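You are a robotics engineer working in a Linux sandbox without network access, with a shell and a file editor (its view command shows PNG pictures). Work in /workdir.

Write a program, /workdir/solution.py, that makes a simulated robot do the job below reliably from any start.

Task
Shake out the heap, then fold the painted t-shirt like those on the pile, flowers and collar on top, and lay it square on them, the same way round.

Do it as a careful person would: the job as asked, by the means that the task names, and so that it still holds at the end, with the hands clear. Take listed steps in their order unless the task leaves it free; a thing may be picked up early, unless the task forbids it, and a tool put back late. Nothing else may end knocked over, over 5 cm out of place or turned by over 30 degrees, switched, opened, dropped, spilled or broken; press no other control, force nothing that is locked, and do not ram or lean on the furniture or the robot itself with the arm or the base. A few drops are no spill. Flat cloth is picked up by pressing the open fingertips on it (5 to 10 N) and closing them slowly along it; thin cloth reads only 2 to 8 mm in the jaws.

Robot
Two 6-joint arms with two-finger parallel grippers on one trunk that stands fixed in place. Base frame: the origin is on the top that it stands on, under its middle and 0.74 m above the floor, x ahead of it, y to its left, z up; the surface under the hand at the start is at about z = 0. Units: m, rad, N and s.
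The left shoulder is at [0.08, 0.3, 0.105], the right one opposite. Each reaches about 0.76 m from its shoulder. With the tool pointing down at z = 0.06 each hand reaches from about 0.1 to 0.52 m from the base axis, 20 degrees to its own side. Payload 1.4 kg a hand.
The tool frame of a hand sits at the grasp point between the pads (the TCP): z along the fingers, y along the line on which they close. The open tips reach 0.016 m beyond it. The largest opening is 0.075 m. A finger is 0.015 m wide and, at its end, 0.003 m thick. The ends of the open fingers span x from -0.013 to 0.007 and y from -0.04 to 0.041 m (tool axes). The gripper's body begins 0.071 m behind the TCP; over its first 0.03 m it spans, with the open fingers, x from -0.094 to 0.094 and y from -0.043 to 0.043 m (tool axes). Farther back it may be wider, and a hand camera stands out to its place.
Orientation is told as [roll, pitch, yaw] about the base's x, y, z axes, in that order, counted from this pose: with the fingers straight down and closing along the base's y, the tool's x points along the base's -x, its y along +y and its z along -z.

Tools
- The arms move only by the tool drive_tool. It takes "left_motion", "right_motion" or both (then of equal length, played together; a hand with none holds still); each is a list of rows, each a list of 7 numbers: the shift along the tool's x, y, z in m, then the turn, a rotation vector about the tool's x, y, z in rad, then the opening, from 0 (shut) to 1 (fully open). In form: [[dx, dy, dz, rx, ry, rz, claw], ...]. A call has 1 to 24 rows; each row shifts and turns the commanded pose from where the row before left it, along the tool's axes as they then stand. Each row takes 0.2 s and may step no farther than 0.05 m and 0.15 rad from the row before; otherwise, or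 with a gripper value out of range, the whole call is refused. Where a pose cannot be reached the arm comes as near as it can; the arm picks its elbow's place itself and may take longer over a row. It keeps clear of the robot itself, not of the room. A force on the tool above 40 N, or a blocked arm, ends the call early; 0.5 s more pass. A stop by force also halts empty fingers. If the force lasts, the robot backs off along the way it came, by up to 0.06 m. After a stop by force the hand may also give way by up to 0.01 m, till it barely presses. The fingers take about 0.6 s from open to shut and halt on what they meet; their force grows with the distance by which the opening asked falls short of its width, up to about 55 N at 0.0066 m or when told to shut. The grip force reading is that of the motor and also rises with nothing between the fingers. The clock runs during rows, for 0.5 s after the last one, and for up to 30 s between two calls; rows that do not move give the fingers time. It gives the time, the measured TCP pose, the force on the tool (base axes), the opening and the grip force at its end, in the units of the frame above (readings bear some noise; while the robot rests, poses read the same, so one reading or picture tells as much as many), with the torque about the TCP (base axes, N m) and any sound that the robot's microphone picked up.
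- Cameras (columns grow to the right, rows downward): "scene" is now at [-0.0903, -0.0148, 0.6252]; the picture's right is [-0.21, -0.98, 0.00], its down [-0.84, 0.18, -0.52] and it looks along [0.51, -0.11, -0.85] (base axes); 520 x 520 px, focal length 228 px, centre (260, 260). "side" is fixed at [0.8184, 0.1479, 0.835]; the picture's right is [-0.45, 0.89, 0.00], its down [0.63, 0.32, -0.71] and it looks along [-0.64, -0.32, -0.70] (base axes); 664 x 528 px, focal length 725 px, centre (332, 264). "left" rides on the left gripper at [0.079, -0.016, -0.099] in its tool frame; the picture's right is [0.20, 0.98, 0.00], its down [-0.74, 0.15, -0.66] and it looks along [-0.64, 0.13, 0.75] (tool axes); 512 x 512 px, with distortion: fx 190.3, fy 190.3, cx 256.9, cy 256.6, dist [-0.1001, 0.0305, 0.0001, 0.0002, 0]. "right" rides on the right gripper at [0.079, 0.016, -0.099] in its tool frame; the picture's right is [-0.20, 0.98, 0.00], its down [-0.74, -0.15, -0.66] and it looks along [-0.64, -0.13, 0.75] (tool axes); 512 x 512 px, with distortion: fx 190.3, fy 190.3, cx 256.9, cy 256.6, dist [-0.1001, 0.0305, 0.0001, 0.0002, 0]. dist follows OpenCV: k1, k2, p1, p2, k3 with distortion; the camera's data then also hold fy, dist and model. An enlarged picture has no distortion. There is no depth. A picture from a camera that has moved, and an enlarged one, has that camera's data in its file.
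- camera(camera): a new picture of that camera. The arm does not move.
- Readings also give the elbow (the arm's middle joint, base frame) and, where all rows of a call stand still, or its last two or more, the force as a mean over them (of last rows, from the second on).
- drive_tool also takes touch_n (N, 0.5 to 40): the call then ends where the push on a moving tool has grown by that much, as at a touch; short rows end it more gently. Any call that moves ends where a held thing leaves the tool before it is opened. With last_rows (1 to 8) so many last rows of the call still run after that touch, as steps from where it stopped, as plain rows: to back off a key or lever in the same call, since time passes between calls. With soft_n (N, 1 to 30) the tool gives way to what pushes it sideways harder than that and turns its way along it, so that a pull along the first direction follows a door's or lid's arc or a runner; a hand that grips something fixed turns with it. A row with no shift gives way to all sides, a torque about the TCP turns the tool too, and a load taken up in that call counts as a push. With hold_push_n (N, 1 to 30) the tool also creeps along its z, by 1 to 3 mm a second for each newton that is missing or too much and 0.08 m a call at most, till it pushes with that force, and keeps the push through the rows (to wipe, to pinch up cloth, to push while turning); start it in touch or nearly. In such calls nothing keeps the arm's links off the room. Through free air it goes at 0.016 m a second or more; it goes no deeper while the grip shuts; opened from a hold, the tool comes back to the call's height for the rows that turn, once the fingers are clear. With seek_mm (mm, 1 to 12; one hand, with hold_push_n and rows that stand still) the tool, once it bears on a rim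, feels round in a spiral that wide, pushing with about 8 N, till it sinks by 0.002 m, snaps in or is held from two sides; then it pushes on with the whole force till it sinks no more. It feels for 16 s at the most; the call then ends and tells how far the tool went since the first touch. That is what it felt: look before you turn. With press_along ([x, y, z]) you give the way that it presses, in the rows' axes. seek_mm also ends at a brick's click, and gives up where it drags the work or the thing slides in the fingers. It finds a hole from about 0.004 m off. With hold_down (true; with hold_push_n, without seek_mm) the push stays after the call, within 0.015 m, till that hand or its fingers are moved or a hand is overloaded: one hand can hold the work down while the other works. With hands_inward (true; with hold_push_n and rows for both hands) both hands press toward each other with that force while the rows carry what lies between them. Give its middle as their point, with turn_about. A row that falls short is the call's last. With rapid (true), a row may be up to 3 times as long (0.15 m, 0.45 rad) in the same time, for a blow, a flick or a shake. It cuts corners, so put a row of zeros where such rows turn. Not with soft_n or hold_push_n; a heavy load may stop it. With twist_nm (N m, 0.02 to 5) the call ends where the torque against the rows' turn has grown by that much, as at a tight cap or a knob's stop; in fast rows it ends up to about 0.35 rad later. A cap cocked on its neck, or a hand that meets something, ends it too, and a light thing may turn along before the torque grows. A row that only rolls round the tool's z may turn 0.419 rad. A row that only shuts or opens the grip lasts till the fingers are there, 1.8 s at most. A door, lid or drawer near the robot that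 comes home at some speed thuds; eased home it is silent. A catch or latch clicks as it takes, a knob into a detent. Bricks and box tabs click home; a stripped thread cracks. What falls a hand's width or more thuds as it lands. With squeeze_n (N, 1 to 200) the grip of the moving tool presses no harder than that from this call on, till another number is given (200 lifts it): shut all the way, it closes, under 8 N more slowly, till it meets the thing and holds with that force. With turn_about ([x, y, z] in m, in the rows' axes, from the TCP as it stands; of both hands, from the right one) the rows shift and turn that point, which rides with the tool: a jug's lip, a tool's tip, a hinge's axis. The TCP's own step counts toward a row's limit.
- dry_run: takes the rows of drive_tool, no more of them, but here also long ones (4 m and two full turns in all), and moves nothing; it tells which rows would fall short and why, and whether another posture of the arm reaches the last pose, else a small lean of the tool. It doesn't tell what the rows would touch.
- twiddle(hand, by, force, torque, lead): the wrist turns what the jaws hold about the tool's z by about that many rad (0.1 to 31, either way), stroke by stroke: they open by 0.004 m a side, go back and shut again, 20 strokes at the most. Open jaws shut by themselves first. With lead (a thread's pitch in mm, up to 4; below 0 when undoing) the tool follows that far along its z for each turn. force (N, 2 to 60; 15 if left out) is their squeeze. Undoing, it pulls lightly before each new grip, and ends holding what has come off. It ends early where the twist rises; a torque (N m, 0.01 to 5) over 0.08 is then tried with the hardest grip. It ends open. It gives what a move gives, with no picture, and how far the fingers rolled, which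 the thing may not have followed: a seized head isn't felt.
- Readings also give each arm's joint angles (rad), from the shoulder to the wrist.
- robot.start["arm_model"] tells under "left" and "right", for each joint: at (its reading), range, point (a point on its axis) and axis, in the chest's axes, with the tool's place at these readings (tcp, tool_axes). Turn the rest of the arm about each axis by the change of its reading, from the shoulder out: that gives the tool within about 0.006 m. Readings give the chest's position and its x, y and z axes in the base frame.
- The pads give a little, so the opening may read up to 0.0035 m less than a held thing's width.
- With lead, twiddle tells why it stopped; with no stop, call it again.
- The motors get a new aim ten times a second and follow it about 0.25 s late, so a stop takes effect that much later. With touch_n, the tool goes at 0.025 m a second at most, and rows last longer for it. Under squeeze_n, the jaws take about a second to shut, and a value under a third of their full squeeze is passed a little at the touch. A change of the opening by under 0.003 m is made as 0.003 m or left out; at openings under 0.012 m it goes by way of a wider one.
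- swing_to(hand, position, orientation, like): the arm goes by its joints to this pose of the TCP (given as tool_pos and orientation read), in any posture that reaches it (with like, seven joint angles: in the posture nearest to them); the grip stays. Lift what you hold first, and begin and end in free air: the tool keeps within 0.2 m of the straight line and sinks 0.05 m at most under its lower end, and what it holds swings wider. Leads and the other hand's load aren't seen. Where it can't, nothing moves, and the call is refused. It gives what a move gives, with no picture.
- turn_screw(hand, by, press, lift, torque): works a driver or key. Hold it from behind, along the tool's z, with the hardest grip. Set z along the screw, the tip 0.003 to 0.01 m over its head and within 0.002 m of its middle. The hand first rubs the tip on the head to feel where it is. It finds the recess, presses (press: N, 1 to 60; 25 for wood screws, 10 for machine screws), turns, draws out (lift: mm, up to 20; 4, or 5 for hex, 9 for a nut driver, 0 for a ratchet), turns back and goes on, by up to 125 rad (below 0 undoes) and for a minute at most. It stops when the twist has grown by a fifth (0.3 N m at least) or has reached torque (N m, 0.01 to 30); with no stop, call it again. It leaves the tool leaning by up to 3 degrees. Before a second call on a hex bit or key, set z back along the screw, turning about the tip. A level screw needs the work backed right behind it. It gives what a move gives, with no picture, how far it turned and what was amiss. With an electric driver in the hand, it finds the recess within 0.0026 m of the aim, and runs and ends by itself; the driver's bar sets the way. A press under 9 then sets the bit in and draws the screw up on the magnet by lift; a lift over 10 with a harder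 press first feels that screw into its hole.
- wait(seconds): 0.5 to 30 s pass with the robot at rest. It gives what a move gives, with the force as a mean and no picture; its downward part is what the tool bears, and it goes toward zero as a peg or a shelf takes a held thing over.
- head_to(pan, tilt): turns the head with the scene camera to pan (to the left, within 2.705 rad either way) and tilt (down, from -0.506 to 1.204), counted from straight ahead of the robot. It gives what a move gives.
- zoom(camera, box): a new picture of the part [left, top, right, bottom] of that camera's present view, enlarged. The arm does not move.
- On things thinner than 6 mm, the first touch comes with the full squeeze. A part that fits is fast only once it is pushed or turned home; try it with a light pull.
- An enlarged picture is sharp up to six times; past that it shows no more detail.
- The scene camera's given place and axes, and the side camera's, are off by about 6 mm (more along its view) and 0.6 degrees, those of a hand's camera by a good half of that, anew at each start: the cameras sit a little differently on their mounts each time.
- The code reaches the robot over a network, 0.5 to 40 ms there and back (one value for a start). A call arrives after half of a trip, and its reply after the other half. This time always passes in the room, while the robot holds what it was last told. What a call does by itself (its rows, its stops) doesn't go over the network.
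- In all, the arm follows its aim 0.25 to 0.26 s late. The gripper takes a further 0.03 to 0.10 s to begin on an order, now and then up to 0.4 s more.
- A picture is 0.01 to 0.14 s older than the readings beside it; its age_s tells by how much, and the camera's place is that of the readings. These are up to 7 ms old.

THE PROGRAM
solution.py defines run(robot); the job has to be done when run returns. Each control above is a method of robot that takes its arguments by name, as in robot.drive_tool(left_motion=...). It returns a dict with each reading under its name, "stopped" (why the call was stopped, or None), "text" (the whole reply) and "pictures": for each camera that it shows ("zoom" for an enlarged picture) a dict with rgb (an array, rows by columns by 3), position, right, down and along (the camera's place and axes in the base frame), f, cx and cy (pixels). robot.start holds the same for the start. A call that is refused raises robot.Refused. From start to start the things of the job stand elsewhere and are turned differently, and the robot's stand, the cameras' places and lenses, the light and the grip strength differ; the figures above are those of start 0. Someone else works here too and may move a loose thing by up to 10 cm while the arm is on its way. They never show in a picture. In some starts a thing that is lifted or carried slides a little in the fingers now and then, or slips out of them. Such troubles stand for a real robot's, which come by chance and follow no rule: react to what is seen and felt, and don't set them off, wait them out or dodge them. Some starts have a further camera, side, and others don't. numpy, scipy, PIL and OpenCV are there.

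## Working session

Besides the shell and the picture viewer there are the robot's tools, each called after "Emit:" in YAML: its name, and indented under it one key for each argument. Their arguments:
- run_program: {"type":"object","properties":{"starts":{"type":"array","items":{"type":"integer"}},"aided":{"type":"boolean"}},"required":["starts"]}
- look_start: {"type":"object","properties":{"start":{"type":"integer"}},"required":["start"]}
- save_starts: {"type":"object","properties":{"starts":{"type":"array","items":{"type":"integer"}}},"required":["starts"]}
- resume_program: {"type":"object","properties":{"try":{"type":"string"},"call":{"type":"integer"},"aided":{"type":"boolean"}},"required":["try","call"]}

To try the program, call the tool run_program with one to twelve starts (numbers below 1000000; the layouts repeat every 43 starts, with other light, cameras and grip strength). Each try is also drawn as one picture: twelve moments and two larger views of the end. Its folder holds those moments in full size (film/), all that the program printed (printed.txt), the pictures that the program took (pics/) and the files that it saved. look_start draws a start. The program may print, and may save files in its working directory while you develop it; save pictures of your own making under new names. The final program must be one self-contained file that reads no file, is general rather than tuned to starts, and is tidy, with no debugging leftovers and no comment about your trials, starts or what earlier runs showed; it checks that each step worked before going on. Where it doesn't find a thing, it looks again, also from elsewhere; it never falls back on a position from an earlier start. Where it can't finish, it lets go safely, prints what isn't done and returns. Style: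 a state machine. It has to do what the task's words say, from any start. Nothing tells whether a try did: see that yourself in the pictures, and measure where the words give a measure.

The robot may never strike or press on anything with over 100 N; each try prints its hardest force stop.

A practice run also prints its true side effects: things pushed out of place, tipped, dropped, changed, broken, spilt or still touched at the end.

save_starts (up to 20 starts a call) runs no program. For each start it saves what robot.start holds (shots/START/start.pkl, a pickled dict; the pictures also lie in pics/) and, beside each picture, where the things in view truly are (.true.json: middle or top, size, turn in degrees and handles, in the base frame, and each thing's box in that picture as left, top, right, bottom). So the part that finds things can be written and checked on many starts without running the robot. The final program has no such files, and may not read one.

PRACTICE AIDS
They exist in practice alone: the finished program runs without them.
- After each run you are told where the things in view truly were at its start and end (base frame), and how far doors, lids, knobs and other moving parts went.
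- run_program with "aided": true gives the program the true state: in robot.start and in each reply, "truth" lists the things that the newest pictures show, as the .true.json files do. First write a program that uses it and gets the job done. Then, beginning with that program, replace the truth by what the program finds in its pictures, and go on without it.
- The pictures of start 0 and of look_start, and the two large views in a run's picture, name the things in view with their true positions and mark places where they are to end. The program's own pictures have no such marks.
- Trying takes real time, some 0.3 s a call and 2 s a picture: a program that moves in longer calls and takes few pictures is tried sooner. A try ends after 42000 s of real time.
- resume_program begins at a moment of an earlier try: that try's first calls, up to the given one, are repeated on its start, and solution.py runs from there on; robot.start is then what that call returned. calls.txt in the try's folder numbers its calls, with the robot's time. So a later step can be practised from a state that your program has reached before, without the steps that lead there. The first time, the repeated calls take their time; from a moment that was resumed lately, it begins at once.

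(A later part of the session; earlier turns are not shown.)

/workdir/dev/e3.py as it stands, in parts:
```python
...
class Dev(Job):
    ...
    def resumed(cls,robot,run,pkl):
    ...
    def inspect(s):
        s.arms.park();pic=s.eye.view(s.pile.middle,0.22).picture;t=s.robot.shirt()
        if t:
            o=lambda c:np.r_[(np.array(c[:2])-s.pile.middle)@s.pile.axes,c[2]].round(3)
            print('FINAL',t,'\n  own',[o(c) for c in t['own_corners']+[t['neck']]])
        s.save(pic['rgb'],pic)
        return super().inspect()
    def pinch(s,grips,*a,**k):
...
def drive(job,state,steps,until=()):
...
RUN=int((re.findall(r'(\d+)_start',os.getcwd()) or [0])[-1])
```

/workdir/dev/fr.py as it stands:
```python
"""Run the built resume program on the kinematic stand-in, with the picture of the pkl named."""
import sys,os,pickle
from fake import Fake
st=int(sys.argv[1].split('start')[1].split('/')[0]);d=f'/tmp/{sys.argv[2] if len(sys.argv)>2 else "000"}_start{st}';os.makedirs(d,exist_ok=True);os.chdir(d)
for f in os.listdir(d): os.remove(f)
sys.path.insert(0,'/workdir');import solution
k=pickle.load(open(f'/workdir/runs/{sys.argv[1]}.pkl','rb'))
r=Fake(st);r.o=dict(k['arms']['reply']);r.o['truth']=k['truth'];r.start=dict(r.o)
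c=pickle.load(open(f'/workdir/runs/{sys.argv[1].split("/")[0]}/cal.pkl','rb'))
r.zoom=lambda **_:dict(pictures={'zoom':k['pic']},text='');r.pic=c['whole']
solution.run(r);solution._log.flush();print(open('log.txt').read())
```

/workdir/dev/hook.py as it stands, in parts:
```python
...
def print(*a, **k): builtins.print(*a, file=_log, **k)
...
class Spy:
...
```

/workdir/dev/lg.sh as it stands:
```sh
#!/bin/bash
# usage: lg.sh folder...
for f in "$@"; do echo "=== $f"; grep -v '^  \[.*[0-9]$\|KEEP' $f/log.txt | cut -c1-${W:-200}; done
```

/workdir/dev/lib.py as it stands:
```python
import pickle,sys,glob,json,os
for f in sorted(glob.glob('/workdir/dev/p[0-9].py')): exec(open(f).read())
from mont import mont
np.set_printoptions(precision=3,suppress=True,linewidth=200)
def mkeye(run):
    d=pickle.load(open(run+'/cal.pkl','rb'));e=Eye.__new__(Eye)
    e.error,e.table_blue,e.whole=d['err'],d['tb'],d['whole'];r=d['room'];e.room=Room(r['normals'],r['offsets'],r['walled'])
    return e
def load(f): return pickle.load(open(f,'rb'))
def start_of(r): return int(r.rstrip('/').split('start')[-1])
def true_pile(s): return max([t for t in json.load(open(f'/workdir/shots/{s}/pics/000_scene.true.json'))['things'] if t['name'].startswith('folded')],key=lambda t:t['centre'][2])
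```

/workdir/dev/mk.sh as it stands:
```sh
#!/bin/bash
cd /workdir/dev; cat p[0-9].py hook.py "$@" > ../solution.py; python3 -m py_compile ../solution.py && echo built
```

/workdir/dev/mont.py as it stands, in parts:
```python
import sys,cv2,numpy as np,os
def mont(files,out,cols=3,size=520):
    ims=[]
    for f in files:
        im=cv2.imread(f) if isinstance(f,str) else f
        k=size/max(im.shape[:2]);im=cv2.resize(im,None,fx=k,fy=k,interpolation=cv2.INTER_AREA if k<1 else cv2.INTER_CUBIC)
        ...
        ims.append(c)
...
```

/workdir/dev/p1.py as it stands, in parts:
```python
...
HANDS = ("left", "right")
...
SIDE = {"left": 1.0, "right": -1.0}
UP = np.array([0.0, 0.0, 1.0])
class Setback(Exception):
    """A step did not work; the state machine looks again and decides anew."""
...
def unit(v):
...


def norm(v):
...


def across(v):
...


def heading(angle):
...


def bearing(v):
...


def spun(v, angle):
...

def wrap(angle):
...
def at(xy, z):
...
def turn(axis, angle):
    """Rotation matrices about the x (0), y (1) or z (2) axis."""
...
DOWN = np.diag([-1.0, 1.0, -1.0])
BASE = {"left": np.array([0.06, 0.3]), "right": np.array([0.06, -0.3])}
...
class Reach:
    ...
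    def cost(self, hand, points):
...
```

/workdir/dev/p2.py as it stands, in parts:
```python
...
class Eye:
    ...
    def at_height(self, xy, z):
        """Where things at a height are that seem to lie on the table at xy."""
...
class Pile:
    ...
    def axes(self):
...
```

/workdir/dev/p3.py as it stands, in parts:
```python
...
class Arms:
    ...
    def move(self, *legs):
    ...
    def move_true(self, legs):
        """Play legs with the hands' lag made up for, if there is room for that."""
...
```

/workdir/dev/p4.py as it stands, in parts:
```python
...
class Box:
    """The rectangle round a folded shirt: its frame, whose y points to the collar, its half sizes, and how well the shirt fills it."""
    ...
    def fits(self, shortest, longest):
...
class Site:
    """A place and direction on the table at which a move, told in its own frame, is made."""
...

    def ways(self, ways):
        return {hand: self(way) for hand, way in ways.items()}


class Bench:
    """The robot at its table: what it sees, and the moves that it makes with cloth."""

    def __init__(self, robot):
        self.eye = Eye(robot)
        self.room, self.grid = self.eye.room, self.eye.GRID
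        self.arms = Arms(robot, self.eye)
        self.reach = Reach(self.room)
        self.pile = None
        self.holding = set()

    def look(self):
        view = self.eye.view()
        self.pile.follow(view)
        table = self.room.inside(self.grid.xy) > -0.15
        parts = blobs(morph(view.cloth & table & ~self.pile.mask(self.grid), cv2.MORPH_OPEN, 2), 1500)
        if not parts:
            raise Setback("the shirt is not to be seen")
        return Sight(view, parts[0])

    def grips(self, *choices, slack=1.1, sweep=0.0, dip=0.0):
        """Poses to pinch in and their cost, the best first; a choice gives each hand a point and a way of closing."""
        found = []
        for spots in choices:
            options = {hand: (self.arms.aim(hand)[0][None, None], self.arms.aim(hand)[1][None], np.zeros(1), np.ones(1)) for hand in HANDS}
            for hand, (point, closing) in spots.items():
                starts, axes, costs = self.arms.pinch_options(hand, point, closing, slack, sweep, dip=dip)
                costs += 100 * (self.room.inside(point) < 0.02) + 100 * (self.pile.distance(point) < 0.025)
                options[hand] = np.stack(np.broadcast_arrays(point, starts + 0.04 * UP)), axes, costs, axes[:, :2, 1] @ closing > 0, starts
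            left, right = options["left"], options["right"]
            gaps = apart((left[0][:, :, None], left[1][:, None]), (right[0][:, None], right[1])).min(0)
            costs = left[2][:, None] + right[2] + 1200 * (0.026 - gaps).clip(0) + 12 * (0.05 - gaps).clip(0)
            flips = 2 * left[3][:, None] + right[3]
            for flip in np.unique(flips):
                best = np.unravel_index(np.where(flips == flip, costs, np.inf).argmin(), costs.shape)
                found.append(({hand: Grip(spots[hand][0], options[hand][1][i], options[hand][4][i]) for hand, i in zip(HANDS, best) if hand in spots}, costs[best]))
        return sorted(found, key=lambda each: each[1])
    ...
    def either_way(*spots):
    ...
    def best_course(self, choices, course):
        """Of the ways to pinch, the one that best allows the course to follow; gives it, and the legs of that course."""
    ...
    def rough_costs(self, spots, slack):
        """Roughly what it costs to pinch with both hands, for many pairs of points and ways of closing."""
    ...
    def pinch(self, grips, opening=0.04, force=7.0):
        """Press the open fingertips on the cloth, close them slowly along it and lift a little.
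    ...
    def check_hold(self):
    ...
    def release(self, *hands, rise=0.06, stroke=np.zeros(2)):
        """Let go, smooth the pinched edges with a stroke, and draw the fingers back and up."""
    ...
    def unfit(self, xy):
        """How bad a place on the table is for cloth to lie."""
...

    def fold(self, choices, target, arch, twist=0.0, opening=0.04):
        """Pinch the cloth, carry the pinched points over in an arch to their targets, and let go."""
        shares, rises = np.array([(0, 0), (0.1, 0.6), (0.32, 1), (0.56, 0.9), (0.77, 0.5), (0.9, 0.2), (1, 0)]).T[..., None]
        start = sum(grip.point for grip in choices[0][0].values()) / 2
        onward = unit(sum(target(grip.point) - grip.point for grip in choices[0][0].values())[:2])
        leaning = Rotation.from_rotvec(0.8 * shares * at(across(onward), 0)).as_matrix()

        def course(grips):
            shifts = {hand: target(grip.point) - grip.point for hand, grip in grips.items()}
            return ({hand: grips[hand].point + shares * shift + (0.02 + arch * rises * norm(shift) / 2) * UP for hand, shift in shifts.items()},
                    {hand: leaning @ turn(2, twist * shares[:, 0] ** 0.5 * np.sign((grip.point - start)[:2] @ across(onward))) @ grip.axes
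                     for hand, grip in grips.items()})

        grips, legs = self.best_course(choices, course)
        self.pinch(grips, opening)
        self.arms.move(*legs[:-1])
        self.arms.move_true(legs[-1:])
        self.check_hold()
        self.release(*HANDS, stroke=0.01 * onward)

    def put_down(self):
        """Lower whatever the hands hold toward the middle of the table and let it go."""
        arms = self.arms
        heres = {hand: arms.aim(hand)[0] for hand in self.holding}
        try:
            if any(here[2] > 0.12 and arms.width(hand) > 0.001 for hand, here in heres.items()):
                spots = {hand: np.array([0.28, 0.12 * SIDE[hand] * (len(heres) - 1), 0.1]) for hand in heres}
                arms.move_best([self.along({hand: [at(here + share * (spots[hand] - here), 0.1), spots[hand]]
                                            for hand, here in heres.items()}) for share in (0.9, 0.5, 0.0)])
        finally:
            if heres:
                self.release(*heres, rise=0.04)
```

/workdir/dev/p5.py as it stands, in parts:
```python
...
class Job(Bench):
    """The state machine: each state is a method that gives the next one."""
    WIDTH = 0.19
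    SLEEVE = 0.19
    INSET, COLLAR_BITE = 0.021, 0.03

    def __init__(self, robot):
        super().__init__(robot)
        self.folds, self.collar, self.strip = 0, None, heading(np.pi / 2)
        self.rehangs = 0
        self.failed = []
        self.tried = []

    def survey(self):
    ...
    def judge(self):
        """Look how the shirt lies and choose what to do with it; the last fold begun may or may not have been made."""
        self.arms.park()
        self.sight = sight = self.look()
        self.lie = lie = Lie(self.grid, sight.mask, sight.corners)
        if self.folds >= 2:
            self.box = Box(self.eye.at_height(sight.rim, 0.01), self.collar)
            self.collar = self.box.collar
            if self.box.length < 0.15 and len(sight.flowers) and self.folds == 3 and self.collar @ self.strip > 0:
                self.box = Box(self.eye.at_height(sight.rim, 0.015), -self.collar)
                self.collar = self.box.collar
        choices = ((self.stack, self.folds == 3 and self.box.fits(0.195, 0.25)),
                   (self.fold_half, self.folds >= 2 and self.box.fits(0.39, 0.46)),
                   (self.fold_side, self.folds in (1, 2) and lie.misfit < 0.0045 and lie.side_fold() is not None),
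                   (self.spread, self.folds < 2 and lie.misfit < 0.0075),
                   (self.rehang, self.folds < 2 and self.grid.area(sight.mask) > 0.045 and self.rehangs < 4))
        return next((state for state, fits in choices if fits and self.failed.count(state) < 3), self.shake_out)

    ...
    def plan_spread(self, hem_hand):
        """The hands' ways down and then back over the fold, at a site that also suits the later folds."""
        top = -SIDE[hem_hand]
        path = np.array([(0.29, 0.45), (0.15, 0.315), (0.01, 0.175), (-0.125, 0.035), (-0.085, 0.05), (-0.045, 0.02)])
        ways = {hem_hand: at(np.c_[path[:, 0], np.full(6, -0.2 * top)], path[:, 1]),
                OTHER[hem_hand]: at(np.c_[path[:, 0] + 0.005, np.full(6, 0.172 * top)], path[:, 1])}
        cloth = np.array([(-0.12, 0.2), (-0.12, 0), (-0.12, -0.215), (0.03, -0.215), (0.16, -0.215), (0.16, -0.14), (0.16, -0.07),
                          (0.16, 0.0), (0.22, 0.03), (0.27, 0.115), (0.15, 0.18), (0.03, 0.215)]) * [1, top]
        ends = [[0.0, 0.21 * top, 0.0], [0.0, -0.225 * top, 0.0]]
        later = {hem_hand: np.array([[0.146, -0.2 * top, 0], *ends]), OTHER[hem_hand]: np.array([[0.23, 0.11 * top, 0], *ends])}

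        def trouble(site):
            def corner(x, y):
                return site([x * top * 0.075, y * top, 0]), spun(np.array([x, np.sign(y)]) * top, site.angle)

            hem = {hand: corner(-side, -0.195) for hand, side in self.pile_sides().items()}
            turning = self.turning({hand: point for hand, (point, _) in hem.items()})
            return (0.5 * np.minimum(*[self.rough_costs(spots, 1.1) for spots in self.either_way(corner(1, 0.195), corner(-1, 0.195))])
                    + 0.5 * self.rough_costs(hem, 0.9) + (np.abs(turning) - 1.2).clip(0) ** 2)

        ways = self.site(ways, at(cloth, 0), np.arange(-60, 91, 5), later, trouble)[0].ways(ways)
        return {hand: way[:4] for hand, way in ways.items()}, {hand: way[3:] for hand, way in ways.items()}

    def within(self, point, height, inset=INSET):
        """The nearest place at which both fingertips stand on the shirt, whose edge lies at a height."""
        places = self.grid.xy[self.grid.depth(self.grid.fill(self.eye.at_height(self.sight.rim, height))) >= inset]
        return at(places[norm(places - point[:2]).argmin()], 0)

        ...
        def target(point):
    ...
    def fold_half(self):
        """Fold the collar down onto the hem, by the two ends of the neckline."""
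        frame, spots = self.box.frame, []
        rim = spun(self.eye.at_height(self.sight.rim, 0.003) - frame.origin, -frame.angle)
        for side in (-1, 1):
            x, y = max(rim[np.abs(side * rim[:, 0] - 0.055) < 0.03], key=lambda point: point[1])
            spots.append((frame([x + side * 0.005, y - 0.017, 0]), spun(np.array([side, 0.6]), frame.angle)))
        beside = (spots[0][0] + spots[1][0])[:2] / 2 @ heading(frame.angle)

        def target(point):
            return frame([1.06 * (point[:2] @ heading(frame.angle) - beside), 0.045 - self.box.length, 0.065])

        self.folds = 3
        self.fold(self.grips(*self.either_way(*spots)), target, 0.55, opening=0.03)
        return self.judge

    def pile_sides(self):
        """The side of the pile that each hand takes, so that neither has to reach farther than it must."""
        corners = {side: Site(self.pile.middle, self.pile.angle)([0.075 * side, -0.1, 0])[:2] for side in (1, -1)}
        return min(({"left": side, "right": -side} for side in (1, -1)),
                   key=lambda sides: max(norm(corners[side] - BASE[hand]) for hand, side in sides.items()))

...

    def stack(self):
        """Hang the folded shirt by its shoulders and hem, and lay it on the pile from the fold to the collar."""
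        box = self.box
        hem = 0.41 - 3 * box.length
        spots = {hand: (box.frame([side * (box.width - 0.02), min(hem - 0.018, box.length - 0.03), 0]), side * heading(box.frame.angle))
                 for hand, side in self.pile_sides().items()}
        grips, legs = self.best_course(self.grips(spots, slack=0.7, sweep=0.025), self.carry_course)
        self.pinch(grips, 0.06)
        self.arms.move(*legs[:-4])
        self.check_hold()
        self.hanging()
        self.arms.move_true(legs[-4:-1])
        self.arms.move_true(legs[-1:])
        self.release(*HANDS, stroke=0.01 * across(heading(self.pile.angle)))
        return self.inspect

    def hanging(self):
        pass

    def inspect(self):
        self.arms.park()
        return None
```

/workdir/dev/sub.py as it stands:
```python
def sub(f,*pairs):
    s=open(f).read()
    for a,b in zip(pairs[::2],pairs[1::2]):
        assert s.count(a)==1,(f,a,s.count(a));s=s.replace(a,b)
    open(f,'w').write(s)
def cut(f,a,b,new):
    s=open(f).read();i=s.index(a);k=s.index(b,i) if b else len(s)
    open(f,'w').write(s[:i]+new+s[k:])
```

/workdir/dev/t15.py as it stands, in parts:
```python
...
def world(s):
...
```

```bash
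cd /workdir/dev && cp p5.py old_p5_A3.txt && python3 - <<'E'
from sub import *
cut('p4.py','    def fold(self, choices','    def put_down','''    def fold(self, choices, target, arch, opening=0.04):
        """Pinch the cloth, carry the pinched points over in an arch to their targets, and let go."""
        angles = np.radians([0, 40, 70, 100, 130, 155, 180])[:, None]
        shares = (1 - np.cos(angles)) / 2
        onward = unit(sum(target(grip.point) - grip.point for grip in choices[0][0].values())[:2])
        leaning = Rotation.from_rotvec(0.8 * shares * at(across(onward), 0)).as_matrix()

        def course(grips):
            shifts = {hand: target(grip.point) - grip.point for hand, grip in grips.items()}
            return ({hand: grips[hand].point + shares * shift + (0.02 + arch * np.sin(angles) * norm(shift) / 2) * UP for hand, shift in shifts.items()},
                    {hand: leaning @ grip.axes for hand, grip in grips.items()})

        grips, legs = self.best_course(choices, course)
        self.pinch(grips, opening)
        self.arms.move(*legs[:-1])
        self.arms.move_true(legs[-1:])
        self.check_hold()
        self.release(*HANDS, stroke=0.015 * onward)

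''')
sub('p4.py','''    def ways(self, ways):
        return {hand: self(way) for hand, way in ways.items()}
''','''    def ways(self, ways):
        return {hand: self(way) for hand, way in ways.items()}


class Haul:
    """Ways for both hands to draw the folded shirt by its fold over the table and up onto the pile.

    A pose is the shirt's middle and its angle; side tells which side of it the left hand holds.
    """
    CORNERS = np.array([(x, y, 0) for x in (-0.09, 0.09) for y in (-0.115, 0.0, 0.105)])
    CLIMB = np.array([(0.28, 0.03), (0.26, 0.08), (0.21, 0.12), (0.13, 0.12), (0.032, 0.12), (0.011, 0.093), (0.0, 0.065)])
    STOPS = np.mgrid[0.15:0.66:0.035, -0.5:0.4:0.035, -np.pi:3.1:np.pi / 12].reshape(3, -1).T
    REGRIP = 4.0

    def __init__(self, bench):
        self.bench, pile = bench, bench.pile
        ahead = self.CLIMB[:, :1]
        slants = np.linspace(-0.8, 0.8, 17)
        middles = Site(pile.middle, pile.angle)(np.stack(np.broadcast_arrays(slants * (ahead - 0.05).clip(0), ahead, 0), -1))
        climbs = at(middles[..., :2], pile.angle)
        costs = np.minimum(*[self.strain(climbs[0], side) for side in (1, -1)]) + self.cramped(climbs[0]) + 3 * slants ** 2
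        self.climb = climbs[:, costs.argmin()]

    @staticmethod
    def unwound(poses, side):
        """The poses with the angles that they are reached at without crossing the arms."""
        return at(poses, side * np.pi / 2 + wrap(poses[..., 2] - side * np.pi / 2))

    @staticmethod
    def tips(hand, points):
        """Where fingertips must be to hold cloth at points: far out they point outward, and there their reach ends."""
        outward = points[..., :2] - BASE[hand]
        short = np.interp(norm(outward), [0.5, 0.72, 0.795, 0.995], [0.0, 0.018, 0.018, 0.218])
        return points - at(outward * (short / norm(outward))[..., None], 0)

    def strain(self, poses, side, z=0.04):
        """How hard it is for the arms to hold the shirt in poses."""
        site = Site(poses[:, :2], poses[:, 2])
        points = {hand: site([0.07 * side * SIDE[hand], -0.1, z]) for hand in HANDS}
        line = self.unwound(poses, side)[:, 2] - side * np.pi / 2
        crossed = sum((SIDE[hand] * (bearing(point[:, :2] - BASE[hand]) - line) - 1.35).clip(0) for hand, point in points.items())
        return 8 * crossed ** 2 + sum(self.bench.reach.cost(hand, self.tips(hand, point)) for hand, point in points.items())

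    def cramped(self, poses):
        return self.bench.unfit(Site(poses[:, :2], poses[:, 2])(self.CORNERS)).sum(0)

    def costs(self, starts, ends, side):
        """How bad it is to go straight between poses; the shirt follows best forward, less well sideways and not backward."""
        poses = np.linspace(*np.broadcast_arrays(self.unwound(starts, side), self.unwound(ends, side)), 6)
        steps = np.diff(poses, axis=0)
        aside, back = np.moveaxis(spun(steps[..., :2], -poses[1:, :, 2] + steps[..., 2] / 2), -1, 0)
        sliding = 2 * np.abs(aside - 0.06 * steps[..., 2]) + 0.5 * np.abs(back) + 30 * back.clip(0) + 0.6 * np.abs(steps[..., 2])
        later = poses[1:].reshape(-1, 3)
        return sliding.sum(0) + 0.5 * (self.strain(later, side) + self.cramped(later)).reshape(5, -1).max(0)

    def onward(self, poses, side):
        """How bad it is to go straight from poses to the pile and up on it."""
        return self.costs(poses, self.climb[0], side) + 0.5 * self.strain(self.climb[3:], side, 0.12).max()

    def trouble(self, poses):
        return np.minimum(self.onward(poses, 1), self.onward(poses, -1)).clip(None, 2 * self.REGRIP)

    def routes(self, pose):
        """Routes from a pose, the best first: the side, the poses, their heights and whether they end on the pile."""
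        firsts = {side: self.costs(pose, self.STOPS, side) for side in (1, -1)}
        seconds = {side: self.onward(self.STOPS, side) for side in (1, -1)}
        regrip = {side: self.REGRIP + self.strain(self.STOPS, side, 0.0) for side in (1, -1)}
        options = [(side, side == then, firsts[side] + seconds[then] + (side != then) * regrip[then]) for side in (1, -1) for then in (1, -1)]
        for _ in range(5):
            side, onto, costs = min(options, key=lambda option: option[2].min())
            stop = self.STOPS[costs.argmin()]
            print('  route', side, onto, stop, round(costs.min(), 1))
            costs += 2 * (norm((self.STOPS - stop) * [1, 1, 0.15]) < 0.08) + 0.7
            marks = self.unwound(np.array([pose, stop, self.climb[0]][:2 + onto]), side)
            poses = np.vstack([np.linspace(here, there, 2 + int(norm((there - here) * [1, 1, 0.2]) / 0.11))[1:] for here, there in zip(marks, marks[1:])])
            climb = self.unwound(self.climb, side)[1:][:99 * onto]
            yield side, np.vstack([marks[0], poses, climb]), np.r_[np.full(1 + len(poses), 0.025), self.CLIMB[1:1 + len(climb), 1]], onto
''')
cut('p5.py','    def pile_sides','    def hanging','''    def stack(self):
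        """Draw the folded shirt by the ends of its fold onto the pile, or first to where the hands can change sides."""
        box, haul = self.box, Haul(self)
        for side, poses, heights, onto in haul.routes(np.r_[box.frame.origin, box.frame.angle]):
            own = {hand: np.array([side * SIDE[hand] * (box.width - 0.025), 0.018 - box.length, 0]) for hand in HANDS}
            ways = {hand: haul.tips(hand, at(Site(poses[:, :2], poses[:, 2])(own[hand]), heights)) for hand in HANDS}
            try:
                grips, legs = self.best_course(
                    self.grips({hand: (box.frame(own[hand]), -self.collar) for hand in HANDS}, slack=0.9),
                    lambda grips: (ways, {hand: turn(2, poses[:, 2] - poses[0, 2]) @ grip.axes for hand, grip in grips.items()}))
                break
            except Setback:
                continue
        else:
            raise Setback("there is no way onto the pile")
        self.pinch(grips)
        self.arms.move(*legs[:-3])
        self.check_hold()
        self.arms.move_true(legs[-3:-2])
        self.arms.move_true(legs[-2:])
        self.collar = across(heading(poses[-1, 2]))
        self.release(*HANDS)
        return self.inspect if onto else self.judge

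''')
cut('p5.py','    def hanging','    def inspect','')
cut('p5.py','        def trouble(site):','        ways = self.site(ways, at(cloth','''        haul = Haul(self)

        def trouble(site):
            def pinching(x, y, closing, slack):
                spots = [(site([side * x, y * top, 0]), spun(np.array([side * closing, top]), site.angle)) for side in (1, -1)]
                return np.minimum(*[self.rough_costs(each, slack) for each in self.either_way(*spots)])

            folded = at(site([0.0, -0.14 * top, 0.0]), site.angle + np.pi * (top > 0))
            return 0.5 * (pinching(0.06, 0.195, 1.6, 1.1) + pinching(0.07, -0.035, 0.0, 0.9) + haul.trouble(folded))

''')
sub('p5.py','''0.045 - self.box.length, 0.065])''','''-self.box.length, 0.015])''',
'''"""Fold the collar down onto the hem, by the two ends of the neckline."""''','''"""Fold the collar down over the hem by the ends of the neckline, so far that it falls open beyond it."""''',
'''        self.folds, self.collar, self.strip = 0, None, heading(np.pi / 2)''','''        self.folds, self.collar = 0, None''',
'''    INSET, COLLAR_BITE = 0.021, 0.03
''','',
'''inset=INSET)''','''inset=0.021)''',
'''        self.folds = 3
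        self.fold(self.grips(*self.either_way(*spots)), target, 0.55, opening=0.03)
''','''        self.fold(self.grips(*self.either_way(*spots)), target, 0.55, opening=0.03)
        self.folds, self.collar = 3, -self.collar
''',
'''            if self.box.length < 0.15 and len(sight.flowers) and self.folds == 3 and self.collar @ self.strip > 0:
                self.box = Box(self.eye.at_height(sight.rim, 0.015), -self.collar)
                self.collar = self.box.collar
''','',
'''(self.fold_half, self.folds >= 2 and''','''(self.fold_half, self.folds == 2 and''',
'self.box.fits(0.195, 0.25)','self.box.fits(0.205, 0.255)')
E
cat > t31.py <<'E'
from t15 import *
import sys,builtins,io,contextlib
from types import SimpleNamespace as NS
for s in map(int,sys.argv[2:]):
    j,_=world(s)
    for h in HANDS: j.arms.sent[h]=(np.array([0.35,0.33*SIDE[h],0.16]),DOWN)
    for hem in {'r':('right',),'l':('left',),'b':HANDS}[sys.argv[1]]:
        got=[];j.site=lambda *a:(got.append(Bench.site(j,*a)),got[-1])[1]
        t=time.process_time();j.plan_spread(hem);t=time.process_time()-t;S,c=got[0];top=-SIDE[hem];collar=top*across(heading(S.angle))
        j.collar=collar;sp=[(S([sd*0.06,0.195*top,0]),0.6*collar+sd*heading(S.angle)) for sd in(-1,1)]
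        out=[]
        def pin(g,*a): out.append(' '.join('%.1f'%np.arccos(-g[h].axes[2,2]) for h in HANDS));raise Setback('')
        j.pinch=pin;buf=io.StringIO()
        with contextlib.redirect_stdout(buf):
            try: j.fold(j.grips(*j.either_way(*sp)),lambda p:p+at(-0.405*collar,0.015),0.55)
            except Setback as e: out.append(str(e)[:9])
            print('|')
            j.collar=-collar;j.box=NS(frame=Site(S([0,-0.14*top,0])[:2],bearing(j.collar)-np.pi/2),width=0.095,length=0.12)
            t2=time.process_time()
            try: j.stack()
            except Setback as e: out.append(str(e)[:9])
            t2=time.process_time()-t2
        H=Haul(j);sl=spun(H.climb[0,:2]-j.pile.middle,-j.pile.angle)[0]/0.23
        builtins.print(s,hem[0],S.origin.round(2),'dir',int(np.degrees(bearing(collar))),'site %.1f cpu %d %d slant %.1f'%(c,t,t2,sl),[o for o in out if o],'; '.join(' '.join(l.split()[1:4]) if 'course' in l else l.strip() for l in buf.getvalue().split('\n') if l)[:420])
E
(python3 t31.py r 0 1 2 3 4 5 6 7 8 9 10 11 12 13 14 15 16 > a.txt 2>&1 &  python3 t31.py r 17 18 19 20 21 22 23 24 25 26 27 28 29 30 31 32 > b.txt 2>&1; wait); cat a.txt b.txt
```

```text
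0 r [ 0.27 -0.06] dir 105 site 5.5 cpu 10 2 slant 0.5 ['the hands', '0.4 0.2'] 1.0 7.7 0.028; 1.8 3.3 0.053; |; route 1 True [ 0.29  -0.185  1.309] 6.3; 2.0 21.8 0.0; 5.1 12.0 0.002
1 r [0.26 0.  ] dir 100 site 7.4 cpu 10 2 slant 0.3 ['0.1 0.4', '0.2 0.2'] 1.6 7.0 0.0; 1.8 6.8 0.016; 1.9 2.7 0.014; |; route 1 True [ 0.29  -0.15   1.047] 6.5; 1.1 12.2 0.0; 1.3 22.6 0.0
2 r [0.27 0.03] dir 110 site 6.7 cpu 9 4 slant 0.1 ['0.1 0.6', '0.0 0.3'] 3.1 7.6 0.0; 3.7 5.9 0.0; |; route 1 True [ 0.29 -0.08  2.88] 1.3; 2.0 11.0 0.014; 2.2 22.9 0.014; route -1 True [ 0.29 -0.08  2.88] 1.8; 1.1 7.8 0.074; 1.4 11.8 0.0; 1.7 8.0 0.0; 2.5 6.2 0.0
3 r [0.27 0.02] dir 115 site 5.0 cpu 9 6 slant -0.0 ['0.0 0.5', '0.1 0.1'] 1.7 7.3 0.0; 3.2 3.2 0.071; |; route 1 True [ 0.36  -0.08  -3.142] 1.5; 5.5 23.3 0.025; 6.7 17.9 0.028; route 1 True [ 0.395 -0.08   2.618] 2.2; 5.5 23.7 0.025; 6.7 18.1 0.028; route 1 True [ 0.325 -0.115 -2.618] 3.0; 5.5 22.9 0.025; 6.7 17.8 0.028; route -1 True [ 0.36  -0.08  -3.142] 3.3; 0.9 18.7 0.008; 1.1 16.5 0.006; 1.5 20.1 0.019
4 r [0.27 0.02] dir 115 site 8.2 cpu 9 2 slant 0.1 ['0.0 0.5', '0.2 0.1'] 1.7 7.5 0.0; 3.2 3.2 0.096; |; route -1 True [ 0.325 -0.115 -3.142] 1.5; 0.9 11.8 0.046; 1.1 7.9 0.0; 1.5 6.4 0.0
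5 r [0.27 0.03] dir 105 site 8.7 cpu 9 2 slant 0.3 ['0.1 0.5', '0.0 0.1'] 2.6 6.1 0.0; 3.0 6.2 0.0; 5.2 3.0 0.116; |; route -1 True [ 0.36  -0.115  2.88 ] 2.0; 0.8 6.7 0.0; 0.8 13.1 0.017; 1.4 8.9 0.0
6 r [0.32 0.03] dir 95 site 10.9 cpu 9 3 slant 0.2 ['0.2 0.4', '0.2 0.4'] 1.6 6.5 0.0; 4.5 4.8 0.0; |; route -1 True [ 0.605 -0.115 -3.142] 2.3; 1.3 10.3 0.0; 1.6 8.3 0.0; 2.4 6.3 0.0; 2.7 8.9 0.0
7 r [0.26 0.  ] dir 100 site 7.1 cpu 8 2 slant 0.2 ['0.1 0.4', '0.2 0.2'] 1.6 7.0 0.0; 1.8 6.8 0.016; 1.9 2.7 0.014; |; route 1 True [ 0.185 -0.08   1.833] 3.7; 1.1 6.8 0.0; 1.3 15.9 0.012
8 r [0.27 0.02] dir 115 site 6.7 cpu 9 2 slant 0.4 ['0.0 0.5', '0.2 0.1'] 1.7 7.3 0.0; 3.2 3.2 0.071; |; route -1 True [ 0.395 -0.115  2.88 ] 2.7; 0.9 12.8 0.061; 1.1 7.8 0.0; 1.5 5.8 0.0
9 r [0.32 0.09] dir 90 site 10.4 cpu 9 3 slant 0.0 ['0.2 0.7', '0.3 0.2'] 5.2 5.5 0.0; 6.4 5.3 0.0; |; route 1 True [ 0.36  -0.045 -3.142] 1.2; 1.2 19.0 0.028; 1.3 21.3 0.026; 2.2 15.5 0.025; 3.0 16.0 0.025; route -1 True [ 0.36  -0.045 -3.142] 1.6; 1.5 3.5 0.0; 2.1 4.7 0.0
10 r [ 0.26 -0.03] dir 125 site 14.8 cpu 9 3 slant 0.4 ['0.0 0.1', '0.1 0.3'] 0.8 3.8 0.043; 2.6 7.2 0.0; |; route -1 True [ 0.395 -0.15   2.88 ] 3.3; 1.0 11.7 0.09; 2.0 7.4 0.0; 2.2 5.3 0.0; 2.8 10.2 0.0
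11 r [0.27 0.02] dir 120 site 10.2 cpu 9 2 slant 0.1 ['0.1 0.5', '0.1 0.1'] 1.7 3.2 0.004; 4.2 4.0 0.059; |; route -1 True [ 0.36  -0.045 -2.356] 1.6; 0.9 9.2 0.0; 1.2 6.1 0.0; 1.5 6.5 0.0
12 r [0.27 0.03] dir 105 site 13.2 cpu 10 2 slant 0.7 ['0.1 0.5', '0.0 0.1'] 2.6 6.2 0.0; 3.0 6.6 0.0; 5.2 3.4 0.117; |; route -1 True [ 0.535 -0.115  2.88 ] 3.4; 0.8 8.0 0.0; 0.8 15.0 0.026; 1.4 9.7 0.003
13 r [0.27 0.02] dir 115 site 7.3 cpu 9 9 slant 0.1 ['0.0 0.5', 'there is '] 1.7 4.2 0.0; 2.5 3.2 0.0; 3.2 3.2 0.071; |; route -1 True [ 0.29  -0.01  -2.618] 1.2; 0.9 10.5 0.034; 1.1 6.6 0.059; 1.5 6.4 0.028; route 1 True [ 0.29  -0.01  -2.618] 1.9; 5.5 23.4 0.015; 6.7 20.7 0.04; route -1 True [ 0.43   0.06  -2.618] 1.9; 0.9 10.5 0.034; 1.1 6.6 0.059; 1.5 6.3 0.028; route 1 True [ 0.395 -0.045 -2.618] 2.6; 5.5 22.6 0.015; 6.7 20.4 0.028; route -1 True [ 0.395 -0.045 -2.618] 2.6; 0.9 10.5 0.03
14 r [0.27 0.03] dir 105 site 10.7 cpu 9 2 slant 0.2 ['0.1 0.5', '0.0 0.1'] 2.6 6.2 0.0; 3.0 6.3 0.0; 5.2 3.0 0.116; |; route -1 True [ 0.36  -0.115  2.618] 2.3; 0.8 8.0 0.0; 0.8 15.9 0.019; 1.4 11.3 0.0
15 r [0.26 0.  ] dir 100 site 8.2 cpu 8 1 slant 0.1 ['0.1 0.4', '0.2 0.2'] 1.6 7.0 0.0; 1.8 6.8 0.016; 1.9 2.7 0.014; |; route 1 True [ 0.185 -0.115  1.833] 3.3; 1.1 5.9 0.0; 1.3 13.7 0.001
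16 r [0.26 0.  ] dir 100 site 6.5 cpu 9 2 slant 0.4 ['0.1 0.4', '0.2 0.2'] 1.6 7.0 0.0; 1.8 6.8 0.016; 1.9 2.7 0.014; |; route 1 True [ 0.29  -0.15   0.785] 6.8; 1.1 15.3 0.0; 1.3 27.2 0.0
17 r [0.26 0.  ] dir 100 site 7.4 cpu 11 4 slant 0.2 ['0.0 0.5', '0.3 0.3'] 1.6 4.8 0.007; 1.8 4.0 0.0; 1.9 2.8 0.046; |; route 1 True [ 0.255 -0.15   0.785] 6.3; 1.1 16.2 0.023; 1.3 29.6 0.027; route 1 True [ 0.22  -0.115  1.309] 7.2; 1.1 13.3 0.014; 1.3 20.8 0.0
18 r [ 0.27 -0.06] dir 105 site 5.1 cpu 9 2 slant 0.2 ['the hands', '0.3 0.0'] 1.0 7.7 0.028; 1.8 3.3 0.053; |; route 1 True [ 0.22  -0.185  2.094] 3.9; 2.0 17.2 0.007; 5.1 8.2 0.001
19 r [0.26 0.  ] dir 100 site 6.8 cpu 9 2 slant 0.3 ['0.1 0.4', '0.2 0.2'] 1.6 7.0 0.0; 1.8 6.8 0.016; 1.9 2.7 0.014; |; route 1 True [ 0.29  -0.15   1.047] 6.3; 1.1 11.9 0.0; 1.3 21.2 0.0
20 r [0.26 0.  ] dir 65 site 8.8 cpu 10 2 slant 0.1 ['the hands', '0.2 0.0'] |; route 1 True [ 0.185 -0.115  1.833] 2.3; 0.9 10.2 0.0; 1.0 4.5 0.0; 1.7 5.7 0.002
21 r [0.29 0.02] dir 115 site 3.8 cpu 9 2 slant 0.2 ['0.1 0.5', '0.2 0.1'] 1.7 6.7 0.0; 2.5 3.2 0.067; |; route -1 True [ 0.395 -0.08  -3.142] 1.6; 0.8 17.3 0.022; 1.2 13.0 0.0; 1.5 10.9 0.0
22 r [0.27 0.02] dir 115 site 4.1 cpu 8 3 slant 0.1 ['0.0 0.5', '0.1 0.1'] 1.7 6.8 0.0; 3.2 3.2 0.071; |; route 1 True [ 0.395 -0.08   2.88 ] 1.4; 5.5 24.6 0.022; 6.7 17.3 0.028; route -1 True [ 0.395 -0.08   2.88 ] 2.1; 0.9 17.2 0.038; 1.1 13.0 0.0; 1.5 13.9 0.0
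23 r [ 0.27 -0.09] dir 105 site 6.9 cpu 8 1 slant 0.1 ['the hands', '0.4 0.2'] 0.6 3.6 0.074; 1.0 9.4 0.044; 1.7 4.2 0.075; 1.8 4.1 0.033; |; route 1 True [ 0.185 -0.185  2.356] 2.3; 3.2 5.0 0.0; 4.2 4.9 0.0
24 r [ 0.26 -0.01] dir 125 site 14.3 cpu 9 3 slant 0.2 ['0.3 0.2', '0.0 0.2'] 1.8 6.8 0.0; |; route -1 True [ 0.29  -0.15  -3.142] 2.1; 1.0 10.6 0.056; 1.8 9.0 0.0; 2.1 6.4 0.0; 2.8 9.6 0.005
25 r [0.27 0.02] dir 115 site 6.1 cpu 9 2 slant 0.2 ['0.0 0.5', '0.1 0.1'] 1.7 7.5 0.0; 3.2 3.2 0.096; |; route -1 True [ 0.395 -0.115  2.618] 3.3; 0.9 18.6 0.083; 1.1 12.6 0.0; 1.5 11.3 0.009
26 r [ 0.26 -0.03] dir 120 site 9.9 cpu 9 2 slant 0.2 ['0.0 0.2', '0.1 0.3'] 0.9 7.6 0.0; 0.9 3.4 0.055; 1.9 4.1 0.009; 2.6 8.3 0.034; 5.0 7.1 0.069; |; route -1 True [ 0.395 -0.115 -3.142] 1.3; 0.9 11.5 0.021; 1.7 11.5 0.001; 1.9 8.5 0.0; 3.1 13.6 0.0
27 r [ 0.24 -0.01] dir 120 site 13.4 cpu 10 3 slant 0.3 ['0.3 0.3', '0.1 0.2'] 1.1 3.4 0.051; 2.1 7.0 0.001; 3.7 3.7 0.026; 5.4 6.9 0.079; |; route -1 True [ 0.36  -0.115  2.88 ] 2.0; 0.9 13.1 0.092; 1.5 8.9 0.006; 1.7 6.9 0.0; 2.8 11.2 0.0
28 r [ 0.26 -0.03] dir 125 site 12.2 cpu 10 2 slant 0.1 ['0.0 0.1', '0.1 0.3'] 0.8 3.8 0.043; 2.6 7.2 0.0; |; route -1 True [ 0.36  -0.115 -2.88 ] 1.1; 1.0 9.4 0.026; 2.0 8.3 0.0; 2.2 7.0 0.0; 2.8 9.2 0.0
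29 r [0.33 0.02] dir 90 site 5.4 cpu 10 3 slant 0.0 ['0.1 0.5', '0.2 0.1'] 2.2 6.2 0.0; 3.9 4.7 0.0; 7.0 6.2 0.021; |; route 1 True [ 0.395 -0.115  2.88 ] 1.1; 1.2 20.9 0.028; 1.5 21.8 0.026; route -1 True [ 0.36  -0.115  2.88 ] 1.7; 1.2 9.2 0.0; 1.3 6.3 0.0; 2.6 7.5 0.0; 3.0 7.7 0.0
30 r [ 0.26 -0.03] dir 120 site 7.1 cpu 9 2 slant 0.2 ['0.0 0.2', '0.1 0.3'] 0.9 7.5 0.0; 0.9 3.4 0.051; 1.9 3.9 0.02; 2.6 7.7 0.0; 5.0 6.5 0.047; |; route -1 True [ 0.395 -0.115 -2.88 ] 0.9; 0.9 8.3 0.04; 1.7 7.3 0.0; 1.9 5.0 0.0; 4.2 8.1 0.0
31 r [ 0.26 -0.03] dir 120 site 7.2 cpu 9 2 slant -0.0 ['0.0 0.2', '0.1 0.3'] 0.9 7.5 0.0; 0.9 3.4 0.051; 1.9 3.9 0.02; 2.6 8.2 0.0; 5.0 6.5 0.047; |; route 1 True [ 0.325 -0.115 -2.88 ] 1.3; route 1 True [ 0.36 -0.08  2.88] 2.0; route 1 True [ 0.325 -0.045 -3.142] 2.7; route -1 True [ 0.325 -0.115 -2.88 ] 3.1; 0.9 16.7 0.016; 1.7 15.5 0.009; 1.9 16.4 0.001; 4.2 16.8 0.0
32 r [ 0.27 -0.09] dir 105 site 4.1 cpu 8 1 slant 0.1 ['the hands', '0.4 0.2'] 0.6 3.6 0.074; 1.0 9.4 0.044; 1.7 4.2 0.075; 1.8 4.1 0.033; |; route 1 True [ 0.255 -0.185  2.094] 2.4; 2.4 16.0 0.0; 2.7 8.0 0.0
```

```bash
cd /workdir/dev && cat > r.py <<'E'
CAMS=()
_hi=Haul.__init__
def _h(s,b):
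    _hi(s,b);sl={53:0.7,54:0.0}.get(RUN)
    if sl is not None:
        a=s.CLIMB[:,0];s.climb=at(Site(b.pile.middle,b.pile.angle)(np.c_[sl*(a-0.05).clip(0),a,0*a]),b.pile.angle)
    print('CLIMB',s.climb[0])
Haul.__init__=_h
def run(robot):
    job=Dev.resumed(Spy(robot),'042_start21','k005_judge');job.collar=-job.collar
    drive(job,job.judge,3)
E
python3 - <<'E'
from sub import *
sub('e3.py','''            o=lambda c:np.r_[(np.array(c[:2])-s.pile.middle)@s.pile.axes,c[2]].round(3)
            print('FINAL',t,'\\n  own',[o(c) for c in t['own_corners']+[t['neck']]])
''','''            P=sorted([x for x in s.robot.truth if x['name'].startswith('folded')],key=lambda x:-x['centre'][2])[0];A=turn(2,np.radians(P['yaw']))[:2,:2]
            o=lambda c:(1000*np.r_[(np.array(c[:2])-P['centre'][:2])@A,c[2]]).round().astype(int).tolist()
            print('FINAL',t);print('OWN corners',[o(c) for c in t['corners']],'neck',o(t['neck']),'hem,cuffs',[o(c) for c in t['own_corners']],'top',t['top_z'],'est',o([*s.pile.middle,0]))
''')
E
./mk.sh e3.py r.py && for r in 052 053; do python3 fr.py 042_start21/k005_judge $r | cut -c1-220 | grep -v drive_tool; done
```

```text
built
STATE judge call 160 t 0 wall 2
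TRUTH [[0.392, -0.137, 0.015], [0.364, -0.18, 0.006], [0.372, -0.17, 0.019], [0.396, -0.141, 0.012]] [0.428, -0.234, 0.002] 0.3 0.039
LOOK judge  area 0.046 pile [0.623 0.218] 184
KEEP k001_judge 161
BOX [ 0.379 -0.122] 209.0 [0.191 0.242 0.937]
STATE stack call 161 t 0 wall 2
CLIMB [ 0.598 -0.065  3.217]
  route -1 True [ 0.395 -0.115 -2.88 ] 1.6
  course 0.8 16.9 0.047 [[0.0, 0.2, -1.8], [0.0, -0.0, -0.2]]
  course 1.5 15.1 0.009 [[-0.0, 0.2, -1.4], [0.0, -0.0, -1.8]]
  course 1.8 11.4 0.0 [[0.0, 0.2, 1.4], [0.0, 0.1, -1.8]]
PINCH {'left': (array([0.391, 0.003]), array([0.04, 0.21, 1.37])), 'right': (array([ 0.267, -0.066]), array([ 0.02,  0.1 , -1.76]))}
  [lag [-0. -0. -4.] [-6. -6.  4.] tip [0.391 0.003 0.059] [ 0.273 -0.06   0.051] 0
  [lag [ -0.  -1. -23.] [ -6.  -6. -12.] tip [0.383 0.009 0.   ] [ 0.257 -0.07  -0.004] 0
  [lag [ -0.  -1. -25.] [ -6.  -6. -13.] tip [0.382 0.01  0.   ] [ 0.256 -0.07  -0.004] 0
  [lag [-0. -0. -4.] [-6. -6.  4.] tip [0.391 0.003 0.029] [ 0.268 -0.066  0.021] 0
  [lag [-2.  2. -5.] [-8. -4.  4.] tip [0.67  0.195 0.125] [0.536 0.178 0.116] 0
  [lag [-2.  2. -5.] [-8. -4.  4.] tip [0.678 0.294 0.12 ] [0.536 0.27  0.12 ] 0
  [lag [-3.  2. -6.] [-9. -4.  4.] tip [0.675 0.326 0.065] [0.534 0.301 0.065] 0
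  [lag [-3.  2. -6.] [-8. -4.  4.] tip [0.655 0.348 0.12 ] [0.505 0.266 0.107] 0
STATE inspect call 169 t 19.0 wall 4
  [lag [-3. -0. -6.] [-5. -4.  4.] tip [0.361 0.33  0.161] [ 0.589 -0.192  0.157] 0
FINAL {'name': 'painted t-shirt', 'centre': [0.367, -0.118, 0.014], 'corners': [[0.398, 0.016, 0.009], [0.238, -0.07, 0.015], [0.347, -0.264, 0.017], [0.493, -0.197, 0.013]], 'top_z': 0.039, 'own_corners': [[0.392, -0.13
OWN corners [[232, 176, 9], [397, 251, 15], [302, 452, 17], [152, 395, 13]] neck [219, 428, 2] hem,cuffs [[249, 328, 15], [279, 369, 6], [271, 360, 19], [245, 333, 12]] top 0.039 est [-6, -10, 0]
KEEP k002_inspect 171

STATE judge call 160 t 0 wall 2
TRUTH [[0.392, -0.137, 0.015], [0.364, -0.18, 0.006], [0.372, -0.17, 0.019], [0.396, -0.141, 0.012]] [0.428, -0.234, 0.002] 0.3 0.039
LOOK judge  area 0.046 pile [0.623 0.218] 184
KEEP k001_judge 161
BOX [ 0.379 -0.122] 209.0 [0.191 0.242 0.937]
STATE stack call 161 t 0 wall 2
CLIMB [ 0.483 -0.073  3.217]
  route -1 True [ 0.395 -0.115 -2.88 ] 1.1
  course 0.8 12.0 0.008 [[0.0, 0.2, -1.8], [0.0, -0.0, -0.2]]
  course 1.5 11.4 0.004 [[-0.0, 0.2, -1.4], [0.0, -0.0, -1.8]]
  course 1.8 8.8 0.0 [[0.0, 0.2, 1.4], [0.0, 0.1, -1.8]]
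PINCH {'left': (array([0.391, 0.003]), array([0.04, 0.21, 1.37])), 'right': (array([ 0.267, -0.066]), array([ 0.02,  0.1 , -1.76]))}
  [lag [-0. -0. -4.] [-6. -6.  4.] tip [0.391 0.003 0.059] [ 0.273 -0.06   0.051] 0
  [lag [ -0.  -1. -23.] [ -6.  -6. -12.] tip [0.383 0.009 0.   ] [ 0.257 -0.07  -0.004] 0
  [lag [ -0.  -1. -25.] [ -6.  -6. -13.] tip [0.382 0.01  0.   ] [ 0.256 -0.07  -0.004] 0
  [lag [-0. -0. -4.] [-6. -6.  4.] tip [0.391 0.003 0.029] [ 0.268 -0.066  0.021] 0
  [lag [-2.  2. -5.] [-8. -4.  4.] tip [0.633 0.192 0.125] [0.498 0.177 0.116] 0
  [lag [-2.  2. -5.] [-8. -4.  4.] tip [0.678 0.294 0.121] [0.536 0.269 0.12 ] 0
  [lag [-3.  2. -6.] [-9. -4.  4.] tip [0.675 0.326 0.065] [0.534 0.301 0.065] 0
  [lag [-3.  2. -6.] [-9. -4.  4.] tip [0.655 0.348 0.12 ] [0.505 0.266 0.107] 0
STATE inspect call 169 t 18.0 wall 4
  [lag [-3. -0. -6.] [-5. -4.  4.] tip [0.361 0.33  0.161] [ 0.589 -0.192  0.157] 0
FINAL {'name': 'painted t-shirt', 'centre': [0.367, -0.118, 0.014], 'corners': [[0.398, 0.016, 0.009], [0.238, -0.07, 0.015], [0.347, -0.264, 0.017], [0.493, -0.197, 0.013]], 'top_z': 0.039, 'own_corners': [[0.392, -0.13
OWN corners [[232, 176, 9], [397, 251, 15], [302, 452, 17], [152, 395, 13]] neck [219, 428, 2] hem,cuffs [[249, 328, 15], [279, 369, 6], [271, 360, 19], [245, 333, 12]] top 0.039 est [-6, -10, 0]
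KEEP k002_inspect 171
```

Emit:
resume_program:
  try: "042_start21"
  call: 159
  aided: true

```text
start 21: the program ran to its end; ended at 284 s after 11 calls; force stops 0; side effects: none; picture: runs/052_start21/film.png
truly, at the start (base frame, m): painted t-shirt middle [0.194, 0.111, 0.028], its own corners (two of the hem, then the upper outer ends) [[0.147, 0.065, 0.002], [0.237, 0.048, 0.002], [0.276, 0.061, 0.001], [0.1, 0.112, 0.001]], the middle of its top edge [0.26, 0.188, 0.002], 20% lying open; folded blue t-shirt middle [0.613, 0.212, 0.031], turned -176.0 degrees; folded blue t-shirt middle [0.619, 0.207, 0.01], turned -178.0 degrees
truly, at the end (base frame, m): painted t-shirt middle [0.613, 0.219, 0.055], its own corners (two of the hem, then the upper outer ends) [[0.616, 0.189, 0.049], [0.568, 0.157, 0.048], [0.592, 0.162, 0.059], [0.625, 0.183, 0.048]], the middle of its top edge [0.636, 0.093, 0.042], 31% lying open; folded blue t-shirt middle [0.617, 0.208, 0.031], turned -176.0 degrees; folded blue t-shirt middle [0.623, 0.204, 0.01], turned -179.0 degrees; teal painted ornament middle [0.522, -0.405, 0.59], turned 180.0 degrees; pink painted ornament middle [0.412, -0.405, 0.56], turned -110.0 degrees
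```

Emit:
resume_program:
  try: "042_start21"
  call: 159
  aided: true

```text
start 21: the program ran to its end; ended at 283 s after 11 calls; force stops 0; side effects: none; picture: runs/053_start21/film.png
truly, at the start (base frame, m): painted t-shirt middle [0.194, 0.111, 0.028], its own corners (two of the hem, then the upper outer ends) [[0.147, 0.065, 0.002], [0.237, 0.048, 0.002], [0.276, 0.061, 0.001], [0.1, 0.112, 0.001]], the middle of its top edge [0.26, 0.188, 0.002], 20% lying open; folded blue t-shirt middle [0.613, 0.212, 0.031], turned -176.0 degrees; folded blue t-shirt middle [0.619, 0.207, 0.01], turned -178.0 degrees
truly, at the end (base frame, m): painted t-shirt middle [0.61, 0.224, 0.055], its own corners (two of the hem, then the upper outer ends) [[0.613, 0.196, 0.05], [0.558, 0.165, 0.047], [0.588, 0.165, 0.055], [0.619, 0.191, 0.049]], the middle of its top edge [0.631, 0.096, 0.043], 30% lying open; folded blue t-shirt middle [0.617, 0.208, 0.031], turned -176.0 degrees; folded blue t-shirt middle [0.623, 0.204, 0.01], turned -179.0 degrees; teal painted ornament middle [0.522, -0.405, 0.59], turned 180.0 degrees; pink painted ornament middle [0.412, -0.405, 0.56], turned -110.0 degrees
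```

```bash
cd /workdir/dev && for r in 052 053; do W=260 ./lg.sh ../runs/$r* | grep -v '^TRUTH\|^LOOK\|^FINAL'; done; grep -h 'lag\|!!' ../runs/052*/log.txt | cut -c1-200; python3 z.py 2 600 ../runs/052*/k00[2-9]*.jpg ../runs/053*/k00[2-9]*.jpg
```

```text
=== ../runs/052_start21
STATE judge call 160 t 0 wall 2
BOX [ 0.379 -0.122] 209.0 [0.191 0.242 0.936]
STATE stack call 161 t 0 wall 3
CLIMB [ 0.598 -0.065  3.217]
  route -1 True [ 0.395 -0.115 -2.88 ] 1.6
  course 0.8 16.9 0.047 [[0.0, 0.2, -1.8], [0.0, -0.0, -0.2]]
  course 1.5 15.1 0.009 [[-0.0, 0.2, -1.4], [0.0, -0.0, -1.8]]
  course 1.8 11.4 0.0 [[0.0, 0.2, 1.4], [0.0, 0.1, -1.8]]
PINCH {'left': (array([0.391, 0.002]), array([0.04, 0.21, 1.38])), 'right': (array([ 0.268, -0.066]), array([ 0.02,  0.1 , -1.75]))}
STATE inspect call 169 t 281.4 wall 214
OWN corners [[-82, -113, 64], [93, -120, 40], [92, 105, 46], [-97, 107, 50]] neck [-11, 116, 42] hem,cuffs [[2, 19, 49], [52, 47, 48], [28, 44, 59], [-6, 25, 48]] top 0.082 est [-6, -10, 0]
=== ../runs/053_start21
STATE judge call 160 t 0 wall 2
BOX [ 0.379 -0.122] 209.0 [0.191 0.242 0.936]
STATE stack call 161 t 0 wall 4
CLIMB [ 0.483 -0.073  3.217]
  route -1 True [ 0.395 -0.115 -2.88 ] 1.1
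  course 0.8 12.0 0.008 [[0.0, 0.2, -1.8], [0.0, -0.0, -0.2]]
  course 1.5 11.4 0.003 [[-0.0, 0.2, -1.4], [0.0, -0.0, -1.8]]
  course 1.8 8.8 0.0 [[0.0, 0.2, 1.4], [0.0, 0.1, -1.8]]
PINCH {'left': (array([0.391, 0.002]), array([0.04, 0.21, 1.38])), 'right': (array([ 0.268, -0.066]), array([ 0.02,  0.1 , -1.75]))}
STATE inspect call 169 t 280.9 wall 245
OWN corners [[-84, -113, 53], [87, -128, 41], [97, 100, 48], [-87, 104, 50]] neck [-6, 113, 43] hem,cuffs [[5, 12, 50], [62, 39, 47], [32, 41, 55], [-1, 17, 49]] top 0.082 est [-6, -10, 0]
  [lag [ 0.  1. -4.] [-8. -5.  1.] tip [0.391 0.001 0.059] [ 0.275 -0.06   0.054] 0
  [lag [ -5.   6. -27.] [-20. -12. -23.] tip [0.389 0.003 0.004] [ 0.27  -0.063  0.007] 0
  [lag [ -9.   9. -29.] [-31. -25. -25.] tip [0.391 0.001 0.004] [ 0.279 -0.05   0.008] 0
  [lag [ 6.  1. -1.] [-15. -10.   3.] tip [0.385 0.002 0.026] [ 0.274 -0.061  0.022] 0
  [lag [ 6.  4. -0.] [-11.   2.  -6.] tip [0.663 0.193 0.12 ] [0.539 0.172 0.126] 0
  [lag [10.  8.  5.] [-21.  10.  -9.] tip [0.673 0.291 0.115] [0.546 0.262 0.123] 0
  [lag [10.  7. 10.] [-29.  14. -17.] tip [0.675 0.326 0.06 ] [0.55  0.297 0.073] 0
  [lag [-0.  2.  3.] [-6. -1.  7.] tip [0.665 0.353 0.121] [0.498 0.276 0.091] 0
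  [lag [-4.  0. -5.] [-4. -0.  5.] tip [0.362 0.33  0.161] [ 0.588 -0.195  0.156] 0
```

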